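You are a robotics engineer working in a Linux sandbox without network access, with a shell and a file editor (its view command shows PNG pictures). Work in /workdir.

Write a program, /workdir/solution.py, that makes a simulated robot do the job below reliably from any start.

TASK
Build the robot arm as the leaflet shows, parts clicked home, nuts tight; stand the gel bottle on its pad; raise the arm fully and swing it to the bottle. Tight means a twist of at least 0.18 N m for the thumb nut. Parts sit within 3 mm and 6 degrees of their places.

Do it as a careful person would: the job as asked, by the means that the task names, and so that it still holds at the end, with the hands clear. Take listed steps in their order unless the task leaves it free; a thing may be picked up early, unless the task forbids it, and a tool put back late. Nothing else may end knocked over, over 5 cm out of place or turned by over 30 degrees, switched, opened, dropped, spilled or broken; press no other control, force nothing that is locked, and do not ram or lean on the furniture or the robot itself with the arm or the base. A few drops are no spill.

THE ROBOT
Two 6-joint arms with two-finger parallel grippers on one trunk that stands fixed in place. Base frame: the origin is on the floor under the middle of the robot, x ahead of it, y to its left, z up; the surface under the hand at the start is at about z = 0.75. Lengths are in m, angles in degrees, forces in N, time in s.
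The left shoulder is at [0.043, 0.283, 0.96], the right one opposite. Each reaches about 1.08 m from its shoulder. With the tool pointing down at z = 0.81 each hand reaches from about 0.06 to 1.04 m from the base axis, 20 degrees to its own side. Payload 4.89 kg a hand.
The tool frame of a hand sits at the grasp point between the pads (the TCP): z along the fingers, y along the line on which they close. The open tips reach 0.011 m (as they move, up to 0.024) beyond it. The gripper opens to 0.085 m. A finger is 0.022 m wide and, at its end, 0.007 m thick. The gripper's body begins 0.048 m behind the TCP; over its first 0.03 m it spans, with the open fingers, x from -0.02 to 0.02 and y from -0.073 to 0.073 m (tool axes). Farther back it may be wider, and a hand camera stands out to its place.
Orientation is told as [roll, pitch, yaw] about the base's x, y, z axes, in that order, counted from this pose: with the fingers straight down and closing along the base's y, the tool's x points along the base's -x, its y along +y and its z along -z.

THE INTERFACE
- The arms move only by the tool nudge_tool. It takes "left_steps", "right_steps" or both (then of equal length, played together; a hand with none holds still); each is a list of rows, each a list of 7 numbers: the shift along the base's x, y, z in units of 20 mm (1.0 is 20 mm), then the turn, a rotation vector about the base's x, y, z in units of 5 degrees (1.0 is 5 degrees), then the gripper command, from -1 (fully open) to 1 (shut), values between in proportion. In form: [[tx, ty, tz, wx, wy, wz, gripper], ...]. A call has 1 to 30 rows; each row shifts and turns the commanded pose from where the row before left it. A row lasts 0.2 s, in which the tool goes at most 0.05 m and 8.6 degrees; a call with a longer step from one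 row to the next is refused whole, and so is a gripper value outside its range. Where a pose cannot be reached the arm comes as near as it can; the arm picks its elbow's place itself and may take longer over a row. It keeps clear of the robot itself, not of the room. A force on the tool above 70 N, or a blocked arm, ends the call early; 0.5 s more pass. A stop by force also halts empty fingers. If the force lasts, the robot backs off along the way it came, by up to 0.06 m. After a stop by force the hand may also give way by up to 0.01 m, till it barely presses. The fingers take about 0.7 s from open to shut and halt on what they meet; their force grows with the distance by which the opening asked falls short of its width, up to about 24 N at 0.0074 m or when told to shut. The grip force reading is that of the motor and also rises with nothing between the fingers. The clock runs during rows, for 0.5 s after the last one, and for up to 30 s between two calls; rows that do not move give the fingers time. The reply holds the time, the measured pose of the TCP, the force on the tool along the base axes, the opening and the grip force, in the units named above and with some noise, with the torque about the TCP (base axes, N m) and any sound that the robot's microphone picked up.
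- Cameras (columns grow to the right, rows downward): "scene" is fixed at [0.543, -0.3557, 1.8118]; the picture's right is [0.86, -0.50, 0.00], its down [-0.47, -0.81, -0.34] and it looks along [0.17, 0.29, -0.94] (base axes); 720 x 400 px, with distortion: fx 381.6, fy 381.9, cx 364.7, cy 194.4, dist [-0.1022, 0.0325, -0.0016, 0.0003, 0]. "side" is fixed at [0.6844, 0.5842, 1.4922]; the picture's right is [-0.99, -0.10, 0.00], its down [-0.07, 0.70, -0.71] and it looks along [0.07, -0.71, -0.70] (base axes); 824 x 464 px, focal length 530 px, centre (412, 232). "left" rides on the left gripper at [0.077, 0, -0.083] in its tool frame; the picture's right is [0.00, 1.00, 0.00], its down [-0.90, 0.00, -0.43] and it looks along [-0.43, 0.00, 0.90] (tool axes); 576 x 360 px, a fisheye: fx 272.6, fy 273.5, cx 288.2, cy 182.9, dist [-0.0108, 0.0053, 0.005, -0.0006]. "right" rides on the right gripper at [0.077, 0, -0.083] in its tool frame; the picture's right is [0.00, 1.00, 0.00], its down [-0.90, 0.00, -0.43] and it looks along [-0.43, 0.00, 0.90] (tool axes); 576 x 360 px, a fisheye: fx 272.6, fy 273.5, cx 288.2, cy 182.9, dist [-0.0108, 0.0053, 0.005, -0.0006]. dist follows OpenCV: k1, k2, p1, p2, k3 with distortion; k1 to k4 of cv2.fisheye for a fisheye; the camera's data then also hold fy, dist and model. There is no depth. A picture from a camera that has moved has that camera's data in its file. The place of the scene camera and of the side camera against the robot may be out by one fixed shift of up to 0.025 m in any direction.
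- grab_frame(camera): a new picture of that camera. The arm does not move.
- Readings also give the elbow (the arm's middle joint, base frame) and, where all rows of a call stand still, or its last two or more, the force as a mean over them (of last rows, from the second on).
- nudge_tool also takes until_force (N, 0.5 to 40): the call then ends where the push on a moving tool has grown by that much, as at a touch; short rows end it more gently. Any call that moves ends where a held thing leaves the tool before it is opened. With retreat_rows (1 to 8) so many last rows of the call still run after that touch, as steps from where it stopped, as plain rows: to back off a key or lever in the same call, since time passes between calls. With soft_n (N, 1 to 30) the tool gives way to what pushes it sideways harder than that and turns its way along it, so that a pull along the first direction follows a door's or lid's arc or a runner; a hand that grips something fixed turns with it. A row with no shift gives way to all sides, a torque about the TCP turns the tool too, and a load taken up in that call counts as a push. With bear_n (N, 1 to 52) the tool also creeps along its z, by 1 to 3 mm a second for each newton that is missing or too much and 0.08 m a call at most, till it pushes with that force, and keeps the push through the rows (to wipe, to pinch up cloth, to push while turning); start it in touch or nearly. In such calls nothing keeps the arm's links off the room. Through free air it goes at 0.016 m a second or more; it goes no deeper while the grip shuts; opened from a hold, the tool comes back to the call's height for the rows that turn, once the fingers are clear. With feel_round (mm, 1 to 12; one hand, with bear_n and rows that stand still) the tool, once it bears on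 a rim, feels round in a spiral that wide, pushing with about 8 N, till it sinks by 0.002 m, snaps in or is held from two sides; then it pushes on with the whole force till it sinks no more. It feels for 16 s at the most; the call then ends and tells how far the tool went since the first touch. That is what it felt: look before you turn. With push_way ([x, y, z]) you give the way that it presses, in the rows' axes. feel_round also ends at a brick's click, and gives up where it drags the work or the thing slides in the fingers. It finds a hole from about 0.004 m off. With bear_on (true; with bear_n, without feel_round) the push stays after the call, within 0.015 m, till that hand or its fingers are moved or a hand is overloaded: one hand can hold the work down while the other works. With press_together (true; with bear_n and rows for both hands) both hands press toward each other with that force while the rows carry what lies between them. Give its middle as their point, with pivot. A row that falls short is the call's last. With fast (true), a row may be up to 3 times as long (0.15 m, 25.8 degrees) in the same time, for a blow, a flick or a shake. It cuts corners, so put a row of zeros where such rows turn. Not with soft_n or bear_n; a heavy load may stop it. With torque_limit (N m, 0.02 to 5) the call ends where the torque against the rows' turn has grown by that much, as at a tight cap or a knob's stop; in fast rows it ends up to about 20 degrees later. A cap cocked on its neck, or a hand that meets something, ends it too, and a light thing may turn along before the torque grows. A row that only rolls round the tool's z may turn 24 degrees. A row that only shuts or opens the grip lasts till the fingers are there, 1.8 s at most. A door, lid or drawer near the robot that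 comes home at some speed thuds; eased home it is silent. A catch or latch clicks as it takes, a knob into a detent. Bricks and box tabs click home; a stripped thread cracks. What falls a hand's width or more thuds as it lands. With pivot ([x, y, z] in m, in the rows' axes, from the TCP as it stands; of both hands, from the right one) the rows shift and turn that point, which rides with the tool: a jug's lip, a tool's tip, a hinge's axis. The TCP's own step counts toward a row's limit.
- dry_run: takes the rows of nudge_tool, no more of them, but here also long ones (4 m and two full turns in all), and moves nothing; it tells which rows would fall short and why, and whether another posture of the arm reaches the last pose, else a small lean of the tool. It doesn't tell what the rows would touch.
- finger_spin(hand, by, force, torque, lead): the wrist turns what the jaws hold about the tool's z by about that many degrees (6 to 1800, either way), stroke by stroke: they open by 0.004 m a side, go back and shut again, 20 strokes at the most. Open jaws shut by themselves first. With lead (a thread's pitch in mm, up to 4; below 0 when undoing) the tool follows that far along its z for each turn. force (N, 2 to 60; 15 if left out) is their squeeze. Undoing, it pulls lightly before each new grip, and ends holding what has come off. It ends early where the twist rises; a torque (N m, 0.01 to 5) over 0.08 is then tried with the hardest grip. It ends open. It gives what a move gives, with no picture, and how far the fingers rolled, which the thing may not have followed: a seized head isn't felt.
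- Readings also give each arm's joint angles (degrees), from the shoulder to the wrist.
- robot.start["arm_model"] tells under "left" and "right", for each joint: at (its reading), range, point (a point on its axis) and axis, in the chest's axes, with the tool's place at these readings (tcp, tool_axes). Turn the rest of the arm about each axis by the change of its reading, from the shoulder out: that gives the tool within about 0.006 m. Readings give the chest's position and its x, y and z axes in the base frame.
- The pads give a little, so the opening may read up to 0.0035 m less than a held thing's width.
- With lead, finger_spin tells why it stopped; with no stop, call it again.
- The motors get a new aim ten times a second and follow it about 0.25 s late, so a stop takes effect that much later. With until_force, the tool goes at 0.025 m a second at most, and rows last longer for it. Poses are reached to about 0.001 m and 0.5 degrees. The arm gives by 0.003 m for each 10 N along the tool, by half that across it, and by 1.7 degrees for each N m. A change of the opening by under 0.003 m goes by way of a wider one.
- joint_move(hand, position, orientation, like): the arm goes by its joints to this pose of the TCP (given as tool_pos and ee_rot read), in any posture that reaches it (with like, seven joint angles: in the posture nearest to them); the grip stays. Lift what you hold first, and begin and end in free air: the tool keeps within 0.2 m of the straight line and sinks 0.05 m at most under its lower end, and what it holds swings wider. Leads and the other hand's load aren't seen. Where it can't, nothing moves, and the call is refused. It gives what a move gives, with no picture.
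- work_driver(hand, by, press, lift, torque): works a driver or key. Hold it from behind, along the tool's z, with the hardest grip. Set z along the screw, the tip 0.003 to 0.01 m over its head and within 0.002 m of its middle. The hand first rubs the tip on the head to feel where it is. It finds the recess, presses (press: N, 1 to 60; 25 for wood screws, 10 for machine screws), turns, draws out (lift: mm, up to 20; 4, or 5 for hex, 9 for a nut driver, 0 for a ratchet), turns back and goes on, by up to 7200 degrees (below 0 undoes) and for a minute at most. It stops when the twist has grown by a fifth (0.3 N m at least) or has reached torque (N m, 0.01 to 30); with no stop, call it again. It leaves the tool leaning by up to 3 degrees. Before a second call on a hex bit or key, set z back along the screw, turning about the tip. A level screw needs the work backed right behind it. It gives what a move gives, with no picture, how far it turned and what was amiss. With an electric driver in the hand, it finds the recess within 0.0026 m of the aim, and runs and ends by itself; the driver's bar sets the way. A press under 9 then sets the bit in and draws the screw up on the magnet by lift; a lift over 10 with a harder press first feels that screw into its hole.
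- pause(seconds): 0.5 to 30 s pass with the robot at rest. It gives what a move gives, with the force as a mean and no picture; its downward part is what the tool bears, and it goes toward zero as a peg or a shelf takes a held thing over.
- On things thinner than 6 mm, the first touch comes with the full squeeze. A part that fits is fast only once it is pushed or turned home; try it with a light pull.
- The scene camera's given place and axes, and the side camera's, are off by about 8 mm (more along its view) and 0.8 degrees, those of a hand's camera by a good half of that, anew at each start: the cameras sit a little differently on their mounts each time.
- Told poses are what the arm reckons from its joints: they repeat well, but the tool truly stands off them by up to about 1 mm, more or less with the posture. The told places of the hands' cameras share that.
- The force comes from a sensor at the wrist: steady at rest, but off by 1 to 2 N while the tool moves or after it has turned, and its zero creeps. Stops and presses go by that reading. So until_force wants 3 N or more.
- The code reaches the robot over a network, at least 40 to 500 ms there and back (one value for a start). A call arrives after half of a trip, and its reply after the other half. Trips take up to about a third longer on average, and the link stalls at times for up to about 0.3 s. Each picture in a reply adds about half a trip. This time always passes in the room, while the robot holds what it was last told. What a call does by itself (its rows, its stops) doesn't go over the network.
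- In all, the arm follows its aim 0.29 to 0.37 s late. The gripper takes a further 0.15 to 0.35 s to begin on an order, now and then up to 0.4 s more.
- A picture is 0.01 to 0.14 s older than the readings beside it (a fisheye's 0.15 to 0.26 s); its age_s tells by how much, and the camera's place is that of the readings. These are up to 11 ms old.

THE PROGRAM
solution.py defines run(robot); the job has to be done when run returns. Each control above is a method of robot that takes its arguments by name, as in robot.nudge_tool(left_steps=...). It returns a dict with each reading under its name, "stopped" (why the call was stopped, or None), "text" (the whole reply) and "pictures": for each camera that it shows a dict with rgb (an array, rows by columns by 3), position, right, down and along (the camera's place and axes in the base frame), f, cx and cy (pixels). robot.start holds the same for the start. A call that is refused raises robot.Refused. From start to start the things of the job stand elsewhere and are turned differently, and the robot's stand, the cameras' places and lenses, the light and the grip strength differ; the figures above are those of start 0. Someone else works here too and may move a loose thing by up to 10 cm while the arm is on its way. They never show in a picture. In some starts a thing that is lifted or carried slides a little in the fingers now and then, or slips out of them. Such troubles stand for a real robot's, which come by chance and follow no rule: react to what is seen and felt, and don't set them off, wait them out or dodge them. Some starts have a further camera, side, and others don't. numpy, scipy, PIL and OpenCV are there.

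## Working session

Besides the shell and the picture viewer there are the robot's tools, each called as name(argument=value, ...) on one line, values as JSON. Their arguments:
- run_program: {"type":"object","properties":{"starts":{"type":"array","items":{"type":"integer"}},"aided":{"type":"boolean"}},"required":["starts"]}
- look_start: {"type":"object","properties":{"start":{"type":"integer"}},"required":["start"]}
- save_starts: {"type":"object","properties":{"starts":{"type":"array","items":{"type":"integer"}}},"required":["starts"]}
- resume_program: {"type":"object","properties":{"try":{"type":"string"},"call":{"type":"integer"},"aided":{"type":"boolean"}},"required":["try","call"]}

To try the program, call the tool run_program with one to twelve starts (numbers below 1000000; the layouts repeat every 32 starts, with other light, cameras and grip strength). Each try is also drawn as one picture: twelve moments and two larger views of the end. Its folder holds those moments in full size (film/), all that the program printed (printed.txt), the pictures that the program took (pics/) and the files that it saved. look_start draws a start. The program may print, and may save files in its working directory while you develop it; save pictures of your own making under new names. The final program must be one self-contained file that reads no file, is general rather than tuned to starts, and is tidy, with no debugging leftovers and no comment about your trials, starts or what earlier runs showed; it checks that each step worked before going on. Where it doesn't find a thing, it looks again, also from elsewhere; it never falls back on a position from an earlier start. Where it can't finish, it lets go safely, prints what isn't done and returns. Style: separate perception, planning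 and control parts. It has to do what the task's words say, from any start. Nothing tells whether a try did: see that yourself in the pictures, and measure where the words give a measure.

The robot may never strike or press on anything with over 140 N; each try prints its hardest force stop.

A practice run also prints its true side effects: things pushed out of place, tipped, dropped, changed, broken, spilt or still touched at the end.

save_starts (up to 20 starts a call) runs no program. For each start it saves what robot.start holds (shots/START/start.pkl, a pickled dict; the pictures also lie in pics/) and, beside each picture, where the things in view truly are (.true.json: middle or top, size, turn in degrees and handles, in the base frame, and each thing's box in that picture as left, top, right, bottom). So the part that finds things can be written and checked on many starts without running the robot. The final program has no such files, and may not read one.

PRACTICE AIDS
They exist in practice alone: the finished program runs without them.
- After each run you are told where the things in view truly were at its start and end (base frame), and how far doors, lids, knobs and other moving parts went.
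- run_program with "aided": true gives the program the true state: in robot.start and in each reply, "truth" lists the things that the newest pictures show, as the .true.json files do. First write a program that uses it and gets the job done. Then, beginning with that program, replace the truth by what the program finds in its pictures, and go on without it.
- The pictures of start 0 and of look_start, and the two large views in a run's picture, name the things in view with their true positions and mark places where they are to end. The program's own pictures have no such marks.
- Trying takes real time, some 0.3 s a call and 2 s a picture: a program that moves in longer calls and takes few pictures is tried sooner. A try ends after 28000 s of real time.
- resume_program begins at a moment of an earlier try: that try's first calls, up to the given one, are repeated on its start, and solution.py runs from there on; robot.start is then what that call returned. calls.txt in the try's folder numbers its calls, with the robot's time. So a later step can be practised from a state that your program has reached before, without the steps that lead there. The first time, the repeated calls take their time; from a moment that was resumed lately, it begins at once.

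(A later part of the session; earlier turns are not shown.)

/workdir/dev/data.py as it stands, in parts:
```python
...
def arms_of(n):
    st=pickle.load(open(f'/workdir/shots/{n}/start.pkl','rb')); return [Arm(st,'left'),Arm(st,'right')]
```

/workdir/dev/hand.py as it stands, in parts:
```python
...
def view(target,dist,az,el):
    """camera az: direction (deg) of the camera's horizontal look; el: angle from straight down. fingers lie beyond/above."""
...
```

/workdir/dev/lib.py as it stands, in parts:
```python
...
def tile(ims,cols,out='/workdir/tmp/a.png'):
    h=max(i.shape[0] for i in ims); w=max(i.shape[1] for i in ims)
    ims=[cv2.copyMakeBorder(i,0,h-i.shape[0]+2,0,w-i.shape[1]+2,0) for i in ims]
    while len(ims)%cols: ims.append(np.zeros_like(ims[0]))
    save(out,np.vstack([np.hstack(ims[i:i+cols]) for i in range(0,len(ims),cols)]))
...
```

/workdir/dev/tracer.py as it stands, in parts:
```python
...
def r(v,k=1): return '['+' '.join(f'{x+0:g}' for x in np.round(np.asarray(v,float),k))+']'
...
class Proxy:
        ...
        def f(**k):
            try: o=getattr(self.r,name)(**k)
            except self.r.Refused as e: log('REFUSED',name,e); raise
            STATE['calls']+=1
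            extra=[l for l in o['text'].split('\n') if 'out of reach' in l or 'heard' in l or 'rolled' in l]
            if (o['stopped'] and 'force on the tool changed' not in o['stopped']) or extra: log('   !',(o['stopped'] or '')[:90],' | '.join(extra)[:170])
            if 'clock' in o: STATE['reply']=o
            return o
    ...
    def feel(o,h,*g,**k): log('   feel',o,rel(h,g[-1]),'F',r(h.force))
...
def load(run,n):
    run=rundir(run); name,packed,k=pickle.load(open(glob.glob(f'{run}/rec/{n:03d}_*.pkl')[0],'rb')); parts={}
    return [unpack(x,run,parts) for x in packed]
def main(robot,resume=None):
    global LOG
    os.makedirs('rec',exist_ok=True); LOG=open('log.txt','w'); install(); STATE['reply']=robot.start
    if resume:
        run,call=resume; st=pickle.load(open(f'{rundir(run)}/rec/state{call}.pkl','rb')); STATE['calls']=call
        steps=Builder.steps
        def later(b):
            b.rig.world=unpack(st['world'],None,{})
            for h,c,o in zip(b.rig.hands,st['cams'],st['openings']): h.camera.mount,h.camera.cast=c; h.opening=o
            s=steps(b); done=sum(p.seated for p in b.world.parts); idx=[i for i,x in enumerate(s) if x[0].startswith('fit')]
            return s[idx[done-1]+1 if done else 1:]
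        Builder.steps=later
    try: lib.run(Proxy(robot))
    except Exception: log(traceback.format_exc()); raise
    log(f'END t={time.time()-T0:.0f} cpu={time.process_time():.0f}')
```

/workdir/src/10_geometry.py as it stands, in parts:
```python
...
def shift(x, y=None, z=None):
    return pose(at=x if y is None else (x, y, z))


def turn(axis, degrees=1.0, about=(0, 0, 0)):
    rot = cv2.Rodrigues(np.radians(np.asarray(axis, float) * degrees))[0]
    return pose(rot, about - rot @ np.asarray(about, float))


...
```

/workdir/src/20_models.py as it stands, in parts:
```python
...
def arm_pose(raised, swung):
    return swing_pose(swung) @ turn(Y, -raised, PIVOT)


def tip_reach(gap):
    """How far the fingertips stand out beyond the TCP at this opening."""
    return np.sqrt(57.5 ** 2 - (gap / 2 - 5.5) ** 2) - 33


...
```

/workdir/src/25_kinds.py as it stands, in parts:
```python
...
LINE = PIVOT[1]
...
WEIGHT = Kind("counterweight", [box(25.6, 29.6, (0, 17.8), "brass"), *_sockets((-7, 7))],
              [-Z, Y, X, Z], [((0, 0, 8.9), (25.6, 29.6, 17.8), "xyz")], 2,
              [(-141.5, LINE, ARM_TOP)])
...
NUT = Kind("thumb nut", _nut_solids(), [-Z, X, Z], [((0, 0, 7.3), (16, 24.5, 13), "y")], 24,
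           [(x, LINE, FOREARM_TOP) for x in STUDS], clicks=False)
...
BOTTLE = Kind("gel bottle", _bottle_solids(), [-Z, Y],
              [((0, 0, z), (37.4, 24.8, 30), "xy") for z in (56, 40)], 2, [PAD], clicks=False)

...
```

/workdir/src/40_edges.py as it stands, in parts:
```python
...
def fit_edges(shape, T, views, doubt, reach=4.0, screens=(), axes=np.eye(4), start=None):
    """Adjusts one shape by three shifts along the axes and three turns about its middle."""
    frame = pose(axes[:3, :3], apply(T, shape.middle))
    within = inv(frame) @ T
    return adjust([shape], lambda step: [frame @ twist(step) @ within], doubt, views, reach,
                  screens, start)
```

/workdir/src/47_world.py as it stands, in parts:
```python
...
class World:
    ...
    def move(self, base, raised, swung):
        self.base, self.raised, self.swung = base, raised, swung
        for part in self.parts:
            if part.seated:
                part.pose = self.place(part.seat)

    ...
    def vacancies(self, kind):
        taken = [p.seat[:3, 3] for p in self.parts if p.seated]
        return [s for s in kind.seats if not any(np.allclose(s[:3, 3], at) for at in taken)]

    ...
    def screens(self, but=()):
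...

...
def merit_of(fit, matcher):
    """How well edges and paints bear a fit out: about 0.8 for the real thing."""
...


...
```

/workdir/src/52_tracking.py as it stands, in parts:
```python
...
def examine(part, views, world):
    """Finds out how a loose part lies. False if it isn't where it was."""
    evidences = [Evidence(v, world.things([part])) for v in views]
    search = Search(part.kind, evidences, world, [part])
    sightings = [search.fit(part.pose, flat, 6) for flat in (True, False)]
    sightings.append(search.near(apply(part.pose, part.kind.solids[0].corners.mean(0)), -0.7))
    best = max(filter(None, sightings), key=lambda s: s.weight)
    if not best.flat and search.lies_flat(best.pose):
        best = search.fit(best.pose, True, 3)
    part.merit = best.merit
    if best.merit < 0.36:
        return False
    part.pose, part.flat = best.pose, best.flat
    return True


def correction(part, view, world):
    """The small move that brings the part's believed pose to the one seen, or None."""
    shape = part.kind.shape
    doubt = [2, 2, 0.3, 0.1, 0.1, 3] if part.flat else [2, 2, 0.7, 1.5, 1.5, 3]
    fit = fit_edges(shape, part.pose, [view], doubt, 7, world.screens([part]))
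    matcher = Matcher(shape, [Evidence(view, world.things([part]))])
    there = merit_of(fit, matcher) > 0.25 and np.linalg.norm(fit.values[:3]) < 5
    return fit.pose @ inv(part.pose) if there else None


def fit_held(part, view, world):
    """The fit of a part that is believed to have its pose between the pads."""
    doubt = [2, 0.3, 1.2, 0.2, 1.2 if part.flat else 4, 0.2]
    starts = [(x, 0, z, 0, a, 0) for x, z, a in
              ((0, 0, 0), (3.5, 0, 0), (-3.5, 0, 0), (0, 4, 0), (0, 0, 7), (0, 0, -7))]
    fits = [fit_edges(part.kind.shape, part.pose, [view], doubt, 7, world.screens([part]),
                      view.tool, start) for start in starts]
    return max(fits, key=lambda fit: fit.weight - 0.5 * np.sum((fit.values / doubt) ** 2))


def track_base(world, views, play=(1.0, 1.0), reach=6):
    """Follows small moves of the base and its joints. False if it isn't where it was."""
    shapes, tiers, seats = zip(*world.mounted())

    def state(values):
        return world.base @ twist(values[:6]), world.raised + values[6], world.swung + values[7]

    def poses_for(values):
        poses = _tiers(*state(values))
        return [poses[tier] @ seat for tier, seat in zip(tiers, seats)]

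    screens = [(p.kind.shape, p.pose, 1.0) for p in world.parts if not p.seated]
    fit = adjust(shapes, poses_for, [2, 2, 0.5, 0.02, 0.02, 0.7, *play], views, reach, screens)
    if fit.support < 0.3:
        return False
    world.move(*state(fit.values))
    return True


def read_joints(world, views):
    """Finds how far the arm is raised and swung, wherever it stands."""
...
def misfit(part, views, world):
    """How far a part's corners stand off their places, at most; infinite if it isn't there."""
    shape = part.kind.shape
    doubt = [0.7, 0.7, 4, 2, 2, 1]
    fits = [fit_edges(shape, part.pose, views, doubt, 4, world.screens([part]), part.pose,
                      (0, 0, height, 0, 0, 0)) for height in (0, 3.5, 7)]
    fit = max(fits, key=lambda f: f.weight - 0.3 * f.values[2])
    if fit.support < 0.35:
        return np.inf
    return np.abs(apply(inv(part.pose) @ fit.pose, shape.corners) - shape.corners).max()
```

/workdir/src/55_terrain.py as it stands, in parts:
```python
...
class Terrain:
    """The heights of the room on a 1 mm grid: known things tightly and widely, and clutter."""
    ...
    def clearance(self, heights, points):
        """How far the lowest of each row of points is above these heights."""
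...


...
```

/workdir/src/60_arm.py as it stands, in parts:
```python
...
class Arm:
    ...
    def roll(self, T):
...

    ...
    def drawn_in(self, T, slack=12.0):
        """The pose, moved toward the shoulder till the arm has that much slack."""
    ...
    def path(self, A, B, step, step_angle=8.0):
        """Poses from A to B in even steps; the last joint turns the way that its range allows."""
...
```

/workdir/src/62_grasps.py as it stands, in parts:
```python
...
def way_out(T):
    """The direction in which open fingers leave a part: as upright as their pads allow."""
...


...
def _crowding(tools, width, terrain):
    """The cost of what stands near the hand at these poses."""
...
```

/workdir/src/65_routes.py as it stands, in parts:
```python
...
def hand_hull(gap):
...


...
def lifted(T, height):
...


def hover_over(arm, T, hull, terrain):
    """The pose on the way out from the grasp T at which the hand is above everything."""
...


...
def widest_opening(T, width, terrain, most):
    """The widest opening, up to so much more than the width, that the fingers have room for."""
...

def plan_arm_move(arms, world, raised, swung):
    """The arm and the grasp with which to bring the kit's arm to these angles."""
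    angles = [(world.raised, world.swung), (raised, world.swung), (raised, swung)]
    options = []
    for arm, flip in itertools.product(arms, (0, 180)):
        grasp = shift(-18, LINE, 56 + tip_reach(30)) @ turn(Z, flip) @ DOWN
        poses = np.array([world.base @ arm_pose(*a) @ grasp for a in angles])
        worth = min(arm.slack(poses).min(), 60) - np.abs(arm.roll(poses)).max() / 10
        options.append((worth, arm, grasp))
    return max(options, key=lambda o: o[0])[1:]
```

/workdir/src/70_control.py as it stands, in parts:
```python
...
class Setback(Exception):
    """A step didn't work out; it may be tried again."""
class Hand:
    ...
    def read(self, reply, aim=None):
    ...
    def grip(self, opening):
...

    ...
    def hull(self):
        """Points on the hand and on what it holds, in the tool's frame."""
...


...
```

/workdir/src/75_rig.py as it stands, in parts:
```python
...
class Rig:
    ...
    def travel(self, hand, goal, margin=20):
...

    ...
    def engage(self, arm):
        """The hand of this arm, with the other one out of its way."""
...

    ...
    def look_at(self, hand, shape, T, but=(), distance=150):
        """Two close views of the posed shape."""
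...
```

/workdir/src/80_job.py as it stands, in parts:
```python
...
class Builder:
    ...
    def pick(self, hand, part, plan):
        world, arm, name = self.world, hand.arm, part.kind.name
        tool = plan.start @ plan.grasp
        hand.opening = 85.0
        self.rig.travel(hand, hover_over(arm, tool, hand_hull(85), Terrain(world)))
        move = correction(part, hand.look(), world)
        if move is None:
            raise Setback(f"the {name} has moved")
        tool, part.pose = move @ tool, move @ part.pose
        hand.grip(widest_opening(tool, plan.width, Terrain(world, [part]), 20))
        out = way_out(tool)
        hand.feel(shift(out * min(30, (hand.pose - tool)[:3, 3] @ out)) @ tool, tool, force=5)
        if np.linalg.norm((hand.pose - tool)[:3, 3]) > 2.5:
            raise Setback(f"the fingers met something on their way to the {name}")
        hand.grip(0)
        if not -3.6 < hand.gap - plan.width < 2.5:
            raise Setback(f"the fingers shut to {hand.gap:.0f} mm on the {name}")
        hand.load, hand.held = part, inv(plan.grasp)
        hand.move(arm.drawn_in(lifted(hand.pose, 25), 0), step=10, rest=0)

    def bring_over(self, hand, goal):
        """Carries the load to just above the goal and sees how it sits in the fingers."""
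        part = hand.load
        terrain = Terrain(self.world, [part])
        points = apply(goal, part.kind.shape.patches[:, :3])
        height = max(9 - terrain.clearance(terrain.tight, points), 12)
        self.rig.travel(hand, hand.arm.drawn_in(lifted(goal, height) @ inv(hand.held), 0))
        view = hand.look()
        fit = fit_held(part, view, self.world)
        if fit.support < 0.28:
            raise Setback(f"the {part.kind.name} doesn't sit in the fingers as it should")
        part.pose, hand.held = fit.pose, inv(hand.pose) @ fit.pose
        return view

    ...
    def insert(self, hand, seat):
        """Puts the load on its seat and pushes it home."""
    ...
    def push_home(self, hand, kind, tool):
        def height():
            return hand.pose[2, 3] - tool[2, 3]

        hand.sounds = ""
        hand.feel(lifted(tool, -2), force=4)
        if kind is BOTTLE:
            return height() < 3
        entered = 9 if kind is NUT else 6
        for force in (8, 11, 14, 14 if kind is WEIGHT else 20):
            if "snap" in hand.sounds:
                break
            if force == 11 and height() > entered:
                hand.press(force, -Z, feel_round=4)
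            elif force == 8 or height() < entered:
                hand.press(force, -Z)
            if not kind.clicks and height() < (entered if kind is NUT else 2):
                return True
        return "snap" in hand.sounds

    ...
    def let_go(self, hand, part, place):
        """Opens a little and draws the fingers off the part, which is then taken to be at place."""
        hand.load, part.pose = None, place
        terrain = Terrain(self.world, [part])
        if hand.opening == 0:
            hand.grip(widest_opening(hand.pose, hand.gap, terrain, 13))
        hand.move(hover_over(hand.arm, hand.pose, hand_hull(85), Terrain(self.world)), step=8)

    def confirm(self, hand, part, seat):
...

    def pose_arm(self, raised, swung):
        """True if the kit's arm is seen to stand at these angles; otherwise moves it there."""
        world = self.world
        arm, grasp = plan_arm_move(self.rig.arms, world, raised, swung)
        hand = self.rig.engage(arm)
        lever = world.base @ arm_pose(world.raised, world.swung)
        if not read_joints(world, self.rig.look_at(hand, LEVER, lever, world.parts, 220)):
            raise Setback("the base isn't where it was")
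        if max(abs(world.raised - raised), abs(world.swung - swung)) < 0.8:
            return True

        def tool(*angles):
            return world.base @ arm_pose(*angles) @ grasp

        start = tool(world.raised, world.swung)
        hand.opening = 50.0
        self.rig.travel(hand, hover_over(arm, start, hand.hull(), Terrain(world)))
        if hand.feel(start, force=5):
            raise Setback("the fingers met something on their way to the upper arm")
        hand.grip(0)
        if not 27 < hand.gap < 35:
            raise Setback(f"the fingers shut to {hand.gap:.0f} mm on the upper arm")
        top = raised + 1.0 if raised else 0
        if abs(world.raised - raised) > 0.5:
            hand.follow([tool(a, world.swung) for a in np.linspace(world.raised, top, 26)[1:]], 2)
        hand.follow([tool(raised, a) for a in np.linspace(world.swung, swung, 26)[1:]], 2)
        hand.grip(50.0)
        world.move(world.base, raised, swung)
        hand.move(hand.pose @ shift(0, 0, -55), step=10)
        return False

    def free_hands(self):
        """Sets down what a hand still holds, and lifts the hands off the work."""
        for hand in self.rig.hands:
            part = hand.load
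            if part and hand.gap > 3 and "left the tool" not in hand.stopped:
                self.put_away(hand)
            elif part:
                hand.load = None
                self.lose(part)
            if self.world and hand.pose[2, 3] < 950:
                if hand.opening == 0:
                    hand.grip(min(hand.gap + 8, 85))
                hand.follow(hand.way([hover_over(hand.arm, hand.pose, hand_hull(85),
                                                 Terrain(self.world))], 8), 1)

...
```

View /workdir/tmp/a.png

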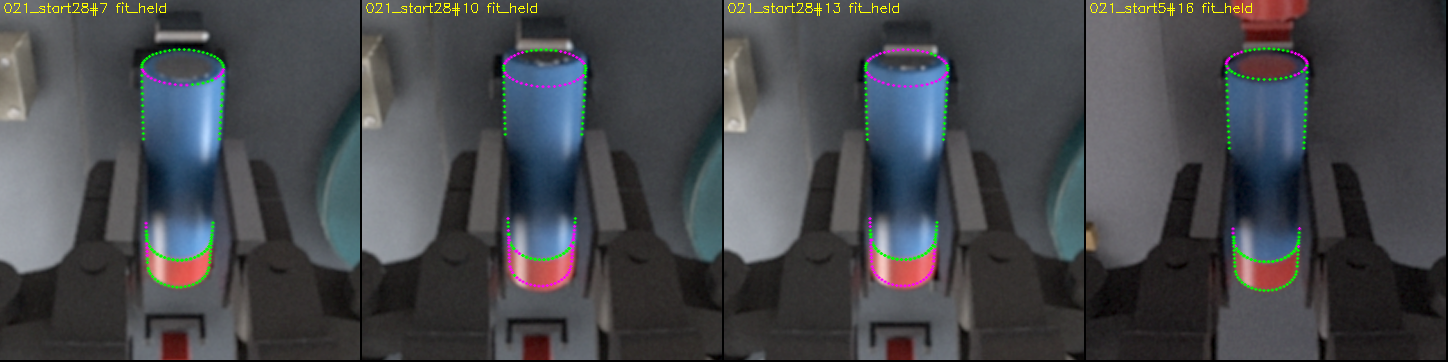

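```bash
cd /workdir && python - <<'EOF'
p='src/52_tracking.py'; s=open(p).read()
a=s.index('def fit_held'); b=s.index('def track_base')
s=s[:a]+'''def fit_held(part, view, world):
    """The fit of a part between the pads: as it was taken, or as it has clearly slid since."""
    def fit(doubt, x=0, z=0, pitch=0):
        return fit_edges(part.kind.shape, part.pose, [view], doubt, 6, world.screens([part]),
                         view.tool, (x, 0, z, 0, pitch, 0))

    unmoved = fit([1.5, 0.6, 0.8, 0.2, 1.2 if part.flat else 3, 0.2])
    slid = max((fit([6, 0.6, 4, 0.2, 8, 0.2], *start) for start in
                itertools.product((0, -4, 4), (0, -3, 4), (0, -9, 9))), key=lambda f: f.weight)
    return slid if slid.weight > unmoved.weight + 0.05 * unmoved.wanted + 3 else unmoved


'''+s[b:]
s=s.replace("best.merit < 0.36","best.merit < 0.28").replace("merit_of(fit, matcher) > 0.25 and","merit_of(fit, matcher) > 0.2 and").replace("if fit.support < 0.35:","if fit.support < 0.3:")
open(p,'w').write(s)

p='src/25_kinds.py'; s=open(p).read()
s=s.replace('(37.4, 24.8, 30), "xy")','(36.5, 24.8, 30), "y")')
open(p,'w').write(s)

p='src/65_routes.py'; s=open(p).read()
a=s.index('def plan_arm_move')
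s=s[:a]+'''def plan_arm_move(arms, world, raised, swung):
    """The arm and the grasp, in the upper arm's frame, to bring the kit's arm to these angles."""
    holds = [(-18, 56)] + [(40, 66)] * (not world.vacancies(NUT))
    grasps = np.array([shift(x, LINE, z + 4) @ turn(Y, pitch) @ shift(0, 0, tip_reach(28) - 4)
                       @ turn(Z, flip) @ DOWN for (x, z), pitch, flip
                       in itertools.product(holds, range(-30, 31, 6), (0, 180))])
    costs = np.tile(np.abs(grasps[:, 0, 2]) * 2 - grasps[:, 0, 3] / 60, (len(arms), 1))
    now = world.raised, world.swung
    for angles in (raised, swung), (raised, now[1]), now:
        world.move(world.base, *angles)
        terrain, tools = Terrain(world), world.base @ arm_pose(*angles) @ grasps
        costs += np.minimum(_crowding(tools, 32, terrain), 100) / 3
        for row, arm in zip(costs, arms):
            slack = np.minimum(arm.slack(tools), arm.slack(shift(0, 0, 30) @ tools) + 5)
            row += 0.05 * np.maximum(30 - slack, 0) + 3 * np.maximum(3 - slack, 0)
            row += (np.abs(arm.roll(tools)) / 160) ** 6
    arm, grasp = np.unravel_index(np.argmin(costs), costs.shape)
    return arms[arm], grasps[grasp]
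'''
open(p,'w').write(s)

p='src/80_job.py'; s=open(p).read()
s=s.replace('''        height = max(9 - terrain.clearance(terrain.tight, points), 12)
''','''        height = np.clip(8 - terrain.clearance(terrain.wide, points), 12, 34)
''').replace("fit.support < 0.28","fit.support < 0.22")
s=s.replace("for force in (8, 11, 14, 14 if kind is WEIGHT else 20):","for force in (8, 11, 14) + ((14,) if kind is WEIGHT else (20, 26)):")
a=s.index('    def pose_arm'); b=s.index('    def free_hands')
s=s[:a]+'''    def pose_arm(self, raised, swung):
        """True if the kit's arm is seen to stand at these angles; otherwise moves it there."""
        world, rig = self.world, self.rig
        hand = rig.engage(plan_arm_move(rig.arms, world, raised, swung)[0])
        lever = world.base @ arm_pose(world.raised, world.swung)
        if not read_joints(world, rig.look_at(hand, LEVER, lever, world.parts, 220)):
            raise Setback("the base isn't where it was")
        if abs(world.raised - raised) < 0.9 and abs(world.swung - swung) < 1.5:
            return True
        arm, grasp = plan_arm_move(rig.arms, world, raised, swung)
        hand = rig.engage(arm)

        def sweep(start, end):
            return [world.base @ arm_pose(*angles) @ grasp for angles in np.linspace(start, end, 14)]

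        lift = sweep((world.raised, world.swung), (raised, world.swung))
        hand.opening = 48.0
        rig.travel(hand, hover_over(arm, lift[0], hand.hull(), Terrain(world)))
        self.close_in(hand, lift[0], 30, "the kit's arm")
        hand.sounds = ""
        hand.move(*lift, step=3)
        if raised:
            for tool in sweep((raised + 1, world.swung), (raised + 4.5, world.swung))[::4]:
                latched = "click" in hand.sounds
                hand.move(tool, step=2)
                if latched or hand.force[2] < -22:
                    break
        hand.move(*sweep((raised, world.swung), (raised, swung)), step=3)
        hand.grip(48.0)
        world.move(world.base, raised, swung)
        self.withdraw(hand)
        return False

'''+s[b:]
s=s.replace('''        out = way_out(tool)
        hand.feel(shift(out * min(30, (hand.pose - tool)[:3, 3] @ out)) @ tool, tool, force=5)
        if np.linalg.norm((hand.pose - tool)[:3, 3]) > 2.5:
            raise Setback(f"the fingers met something on their way to the {name}")
        hand.grip(0)
        if not -3.6 < hand.gap - plan.width < 2.5:
            raise Setback(f"the fingers shut to {hand.gap:.0f} mm on the {name}")
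        hand.load, hand.held = part, inv(plan.grasp)
        hand.move(arm.drawn_in(lifted(hand.pose, 25), 0), step=10, rest=0)
''','''        self.close_in(hand, tool, plan.width, f"the {name}")
        hand.load, hand.held = part, inv(plan.grasp)
        hand.move(arm.drawn_in(lifted(hand.pose, 25), 0), step=10, rest=0)

    def close_in(self, hand, tool, width, name):
        """Lowers the open fingers to the grasp and shuts them on something of that width."""
        out = way_out(tool)
        hand.feel(shift(out * min(30, (hand.pose - tool)[:3, 3] @ out)) @ tool, tool, force=5)
        if np.linalg.norm((hand.pose - tool)[:3, 3]) > 2.5:
            raise Setback(f"the fingers met something on their way to {name}")
        hand.grip(0)
        if not -3.6 < hand.gap - width < 3:
            raise Setback(f"the fingers shut to {hand.gap:.0f} mm on {name}")

    def withdraw(self, hand):
        hand.move(hover_over(hand.arm, hand.pose, hand_hull(85), Terrain(self.world)), step=8)
''')
s=s.replace('''            hand.grip(widest_opening(hand.pose, hand.gap, terrain, 13))
        hand.move(hover_over(hand.arm, hand.pose, hand_hull(85), Terrain(self.world)), step=8)
''','''            hand.grip(widest_opening(hand.pose, hand.gap, terrain, 13))
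        self.withdraw(hand)
''')
open(p,'w').write(s)
p='dev/tracer.py'; s=open(p).read()
s=s.replace("cpu={time.process_time():.0f}')","cpu={time.process_time():.0f} mem={__import__(\"resource\").getrusage(0).ru_maxrss//1024}')")
open(p,'w').write(s)
EOF
cat > tmp/t2.py <<'EOF'
import sys; sys.path.insert(0,'/workdir/dev')
from tracer import *
from data import arms_of
for run,n,st in (('021_start21',166,21),('021_start28',151,28),('021_start4',159,4),('021_start5',135,5)):
    w,views=load(run,n); arms=arms_of(st)
    for name,M in (('as is',np.eye(4)),('turned',turn(Z,180,w.base[:3,3]))):
        w.move(M@w.base,0,0); t=time.time()
        arm,g=plan_arm_move(arms,w,25,24)
        print(st,name,arm.side,r(g[:3,3],0),f'pitch {np.degrees(np.arcsin(g[0,2])):.0f}',[round(float(arm.slack(w.base@arm_pose(*a)@g))) for a in((0,0),(25,0),(25,24))],f'{time.time()-t:.1f}s')
import lib
for run,ns in (('021_start28',(7,10,13)),('021_start5',(16,74)),('021_start4',(40,90,99,122,154)),('021_start21',(95,))):
    for n in ns:
        t=time.time(); f=fit_held(*load(run,n)); print(run,n,r(f.values),f'{f.support:.2f} {time.time()-t:.1f}s')
EOF
OMP_NUM_THREADS=1 python tmp/t2.py
```

```text
21 as is right [44 37 89] pitch -12 [49, 0, 19] 0.2s
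21 turned right [40 37 90] pitch 0 [79, 112, 110] 0.2s
28 as is right [44 37 89] pitch -12 [86, 26, 44] 0.2s
28 turned right [40 37 90] pitch 0 [103, 146, 143] 0.2s
4 as is right [40 37 90] pitch 0 [153, 110, 107] 0.2s
4 turned right [42 37 90] pitch -6 [195, 217, 206] 0.2s
5 as is right [40 37 90] pitch 0 [191, 137, 133] 0.2s
5 turned right [40 37 90] pitch 0 [234, 265, 264] 0.2s
021_start28 7 [-0.6 0.2 -0.2 0 -0.1 0] 0.67 0.3s
021_start28 10 [2.9 0 -4.6 0 -6.3 0] 0.68 0.3s
021_start28 13 [4.5 0 -3.1 0 -4.2 0] 0.68 0.3s
021_start5 16 [2.3 0.1 -2.2 0 -0.2 0] 0.72 0.3s
021_start5 74 [0.4 0.1 -0.2 0 -1.4 0] 0.45 0.2s
021_start4 40 [0.1 0.6 0 0 0.3 0.1] 0.34 0.5s
021_start4 90 [1.1 0.5 -2.4 0 -1.2 0] 0.55 0.3s
021_start4 99 [0.7 0.2 0 0 -0.1 0] 0.35 0.2s
021_start4 122 [-0.7 0.4 -0.4 0 0.4 0] 0.43 0.4s
021_start4 154 [0.6 0.6 0.3 0 -0.6 0] 0.45 0.3s
021_start21 95 [-0.8 -0.2 -0.3 0 0.3 0] 0.35 0.2s
```

```bash
cd /workdir && ls && wc -l src/*.py && ls runs | tail -20
```

```text
dev
pics
runs
shots
solution.py
src
start0
tmp
   244 src/10_geometry.py
   159 src/20_models.py
   142 src/25_kinds.py
    85 src/30_camera.py
   166 src/35_colour.py
   115 src/40_edges.py
    61 src/45_base.py
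   201 src/47_world.py
    25 src/50_clutter.py
    94 src/52_tracking.py
    48 src/55_terrain.py
    91 src/60_arm.py
   233 src/62_grasps.py
    95 src/65_routes.py
   116 src/70_control.py
    99 src/75_rig.py
   263 src/80_job.py
  2237 total
016_start0
016_start10
016_start13
016_start14
016_start19
016_start2
016_start21
016_start27
016_start28
016_start4
016_start5
016_start8
017_start7
018_start7
019_start7
020_start7
021_start21
021_start28
021_start4
021_start5
```

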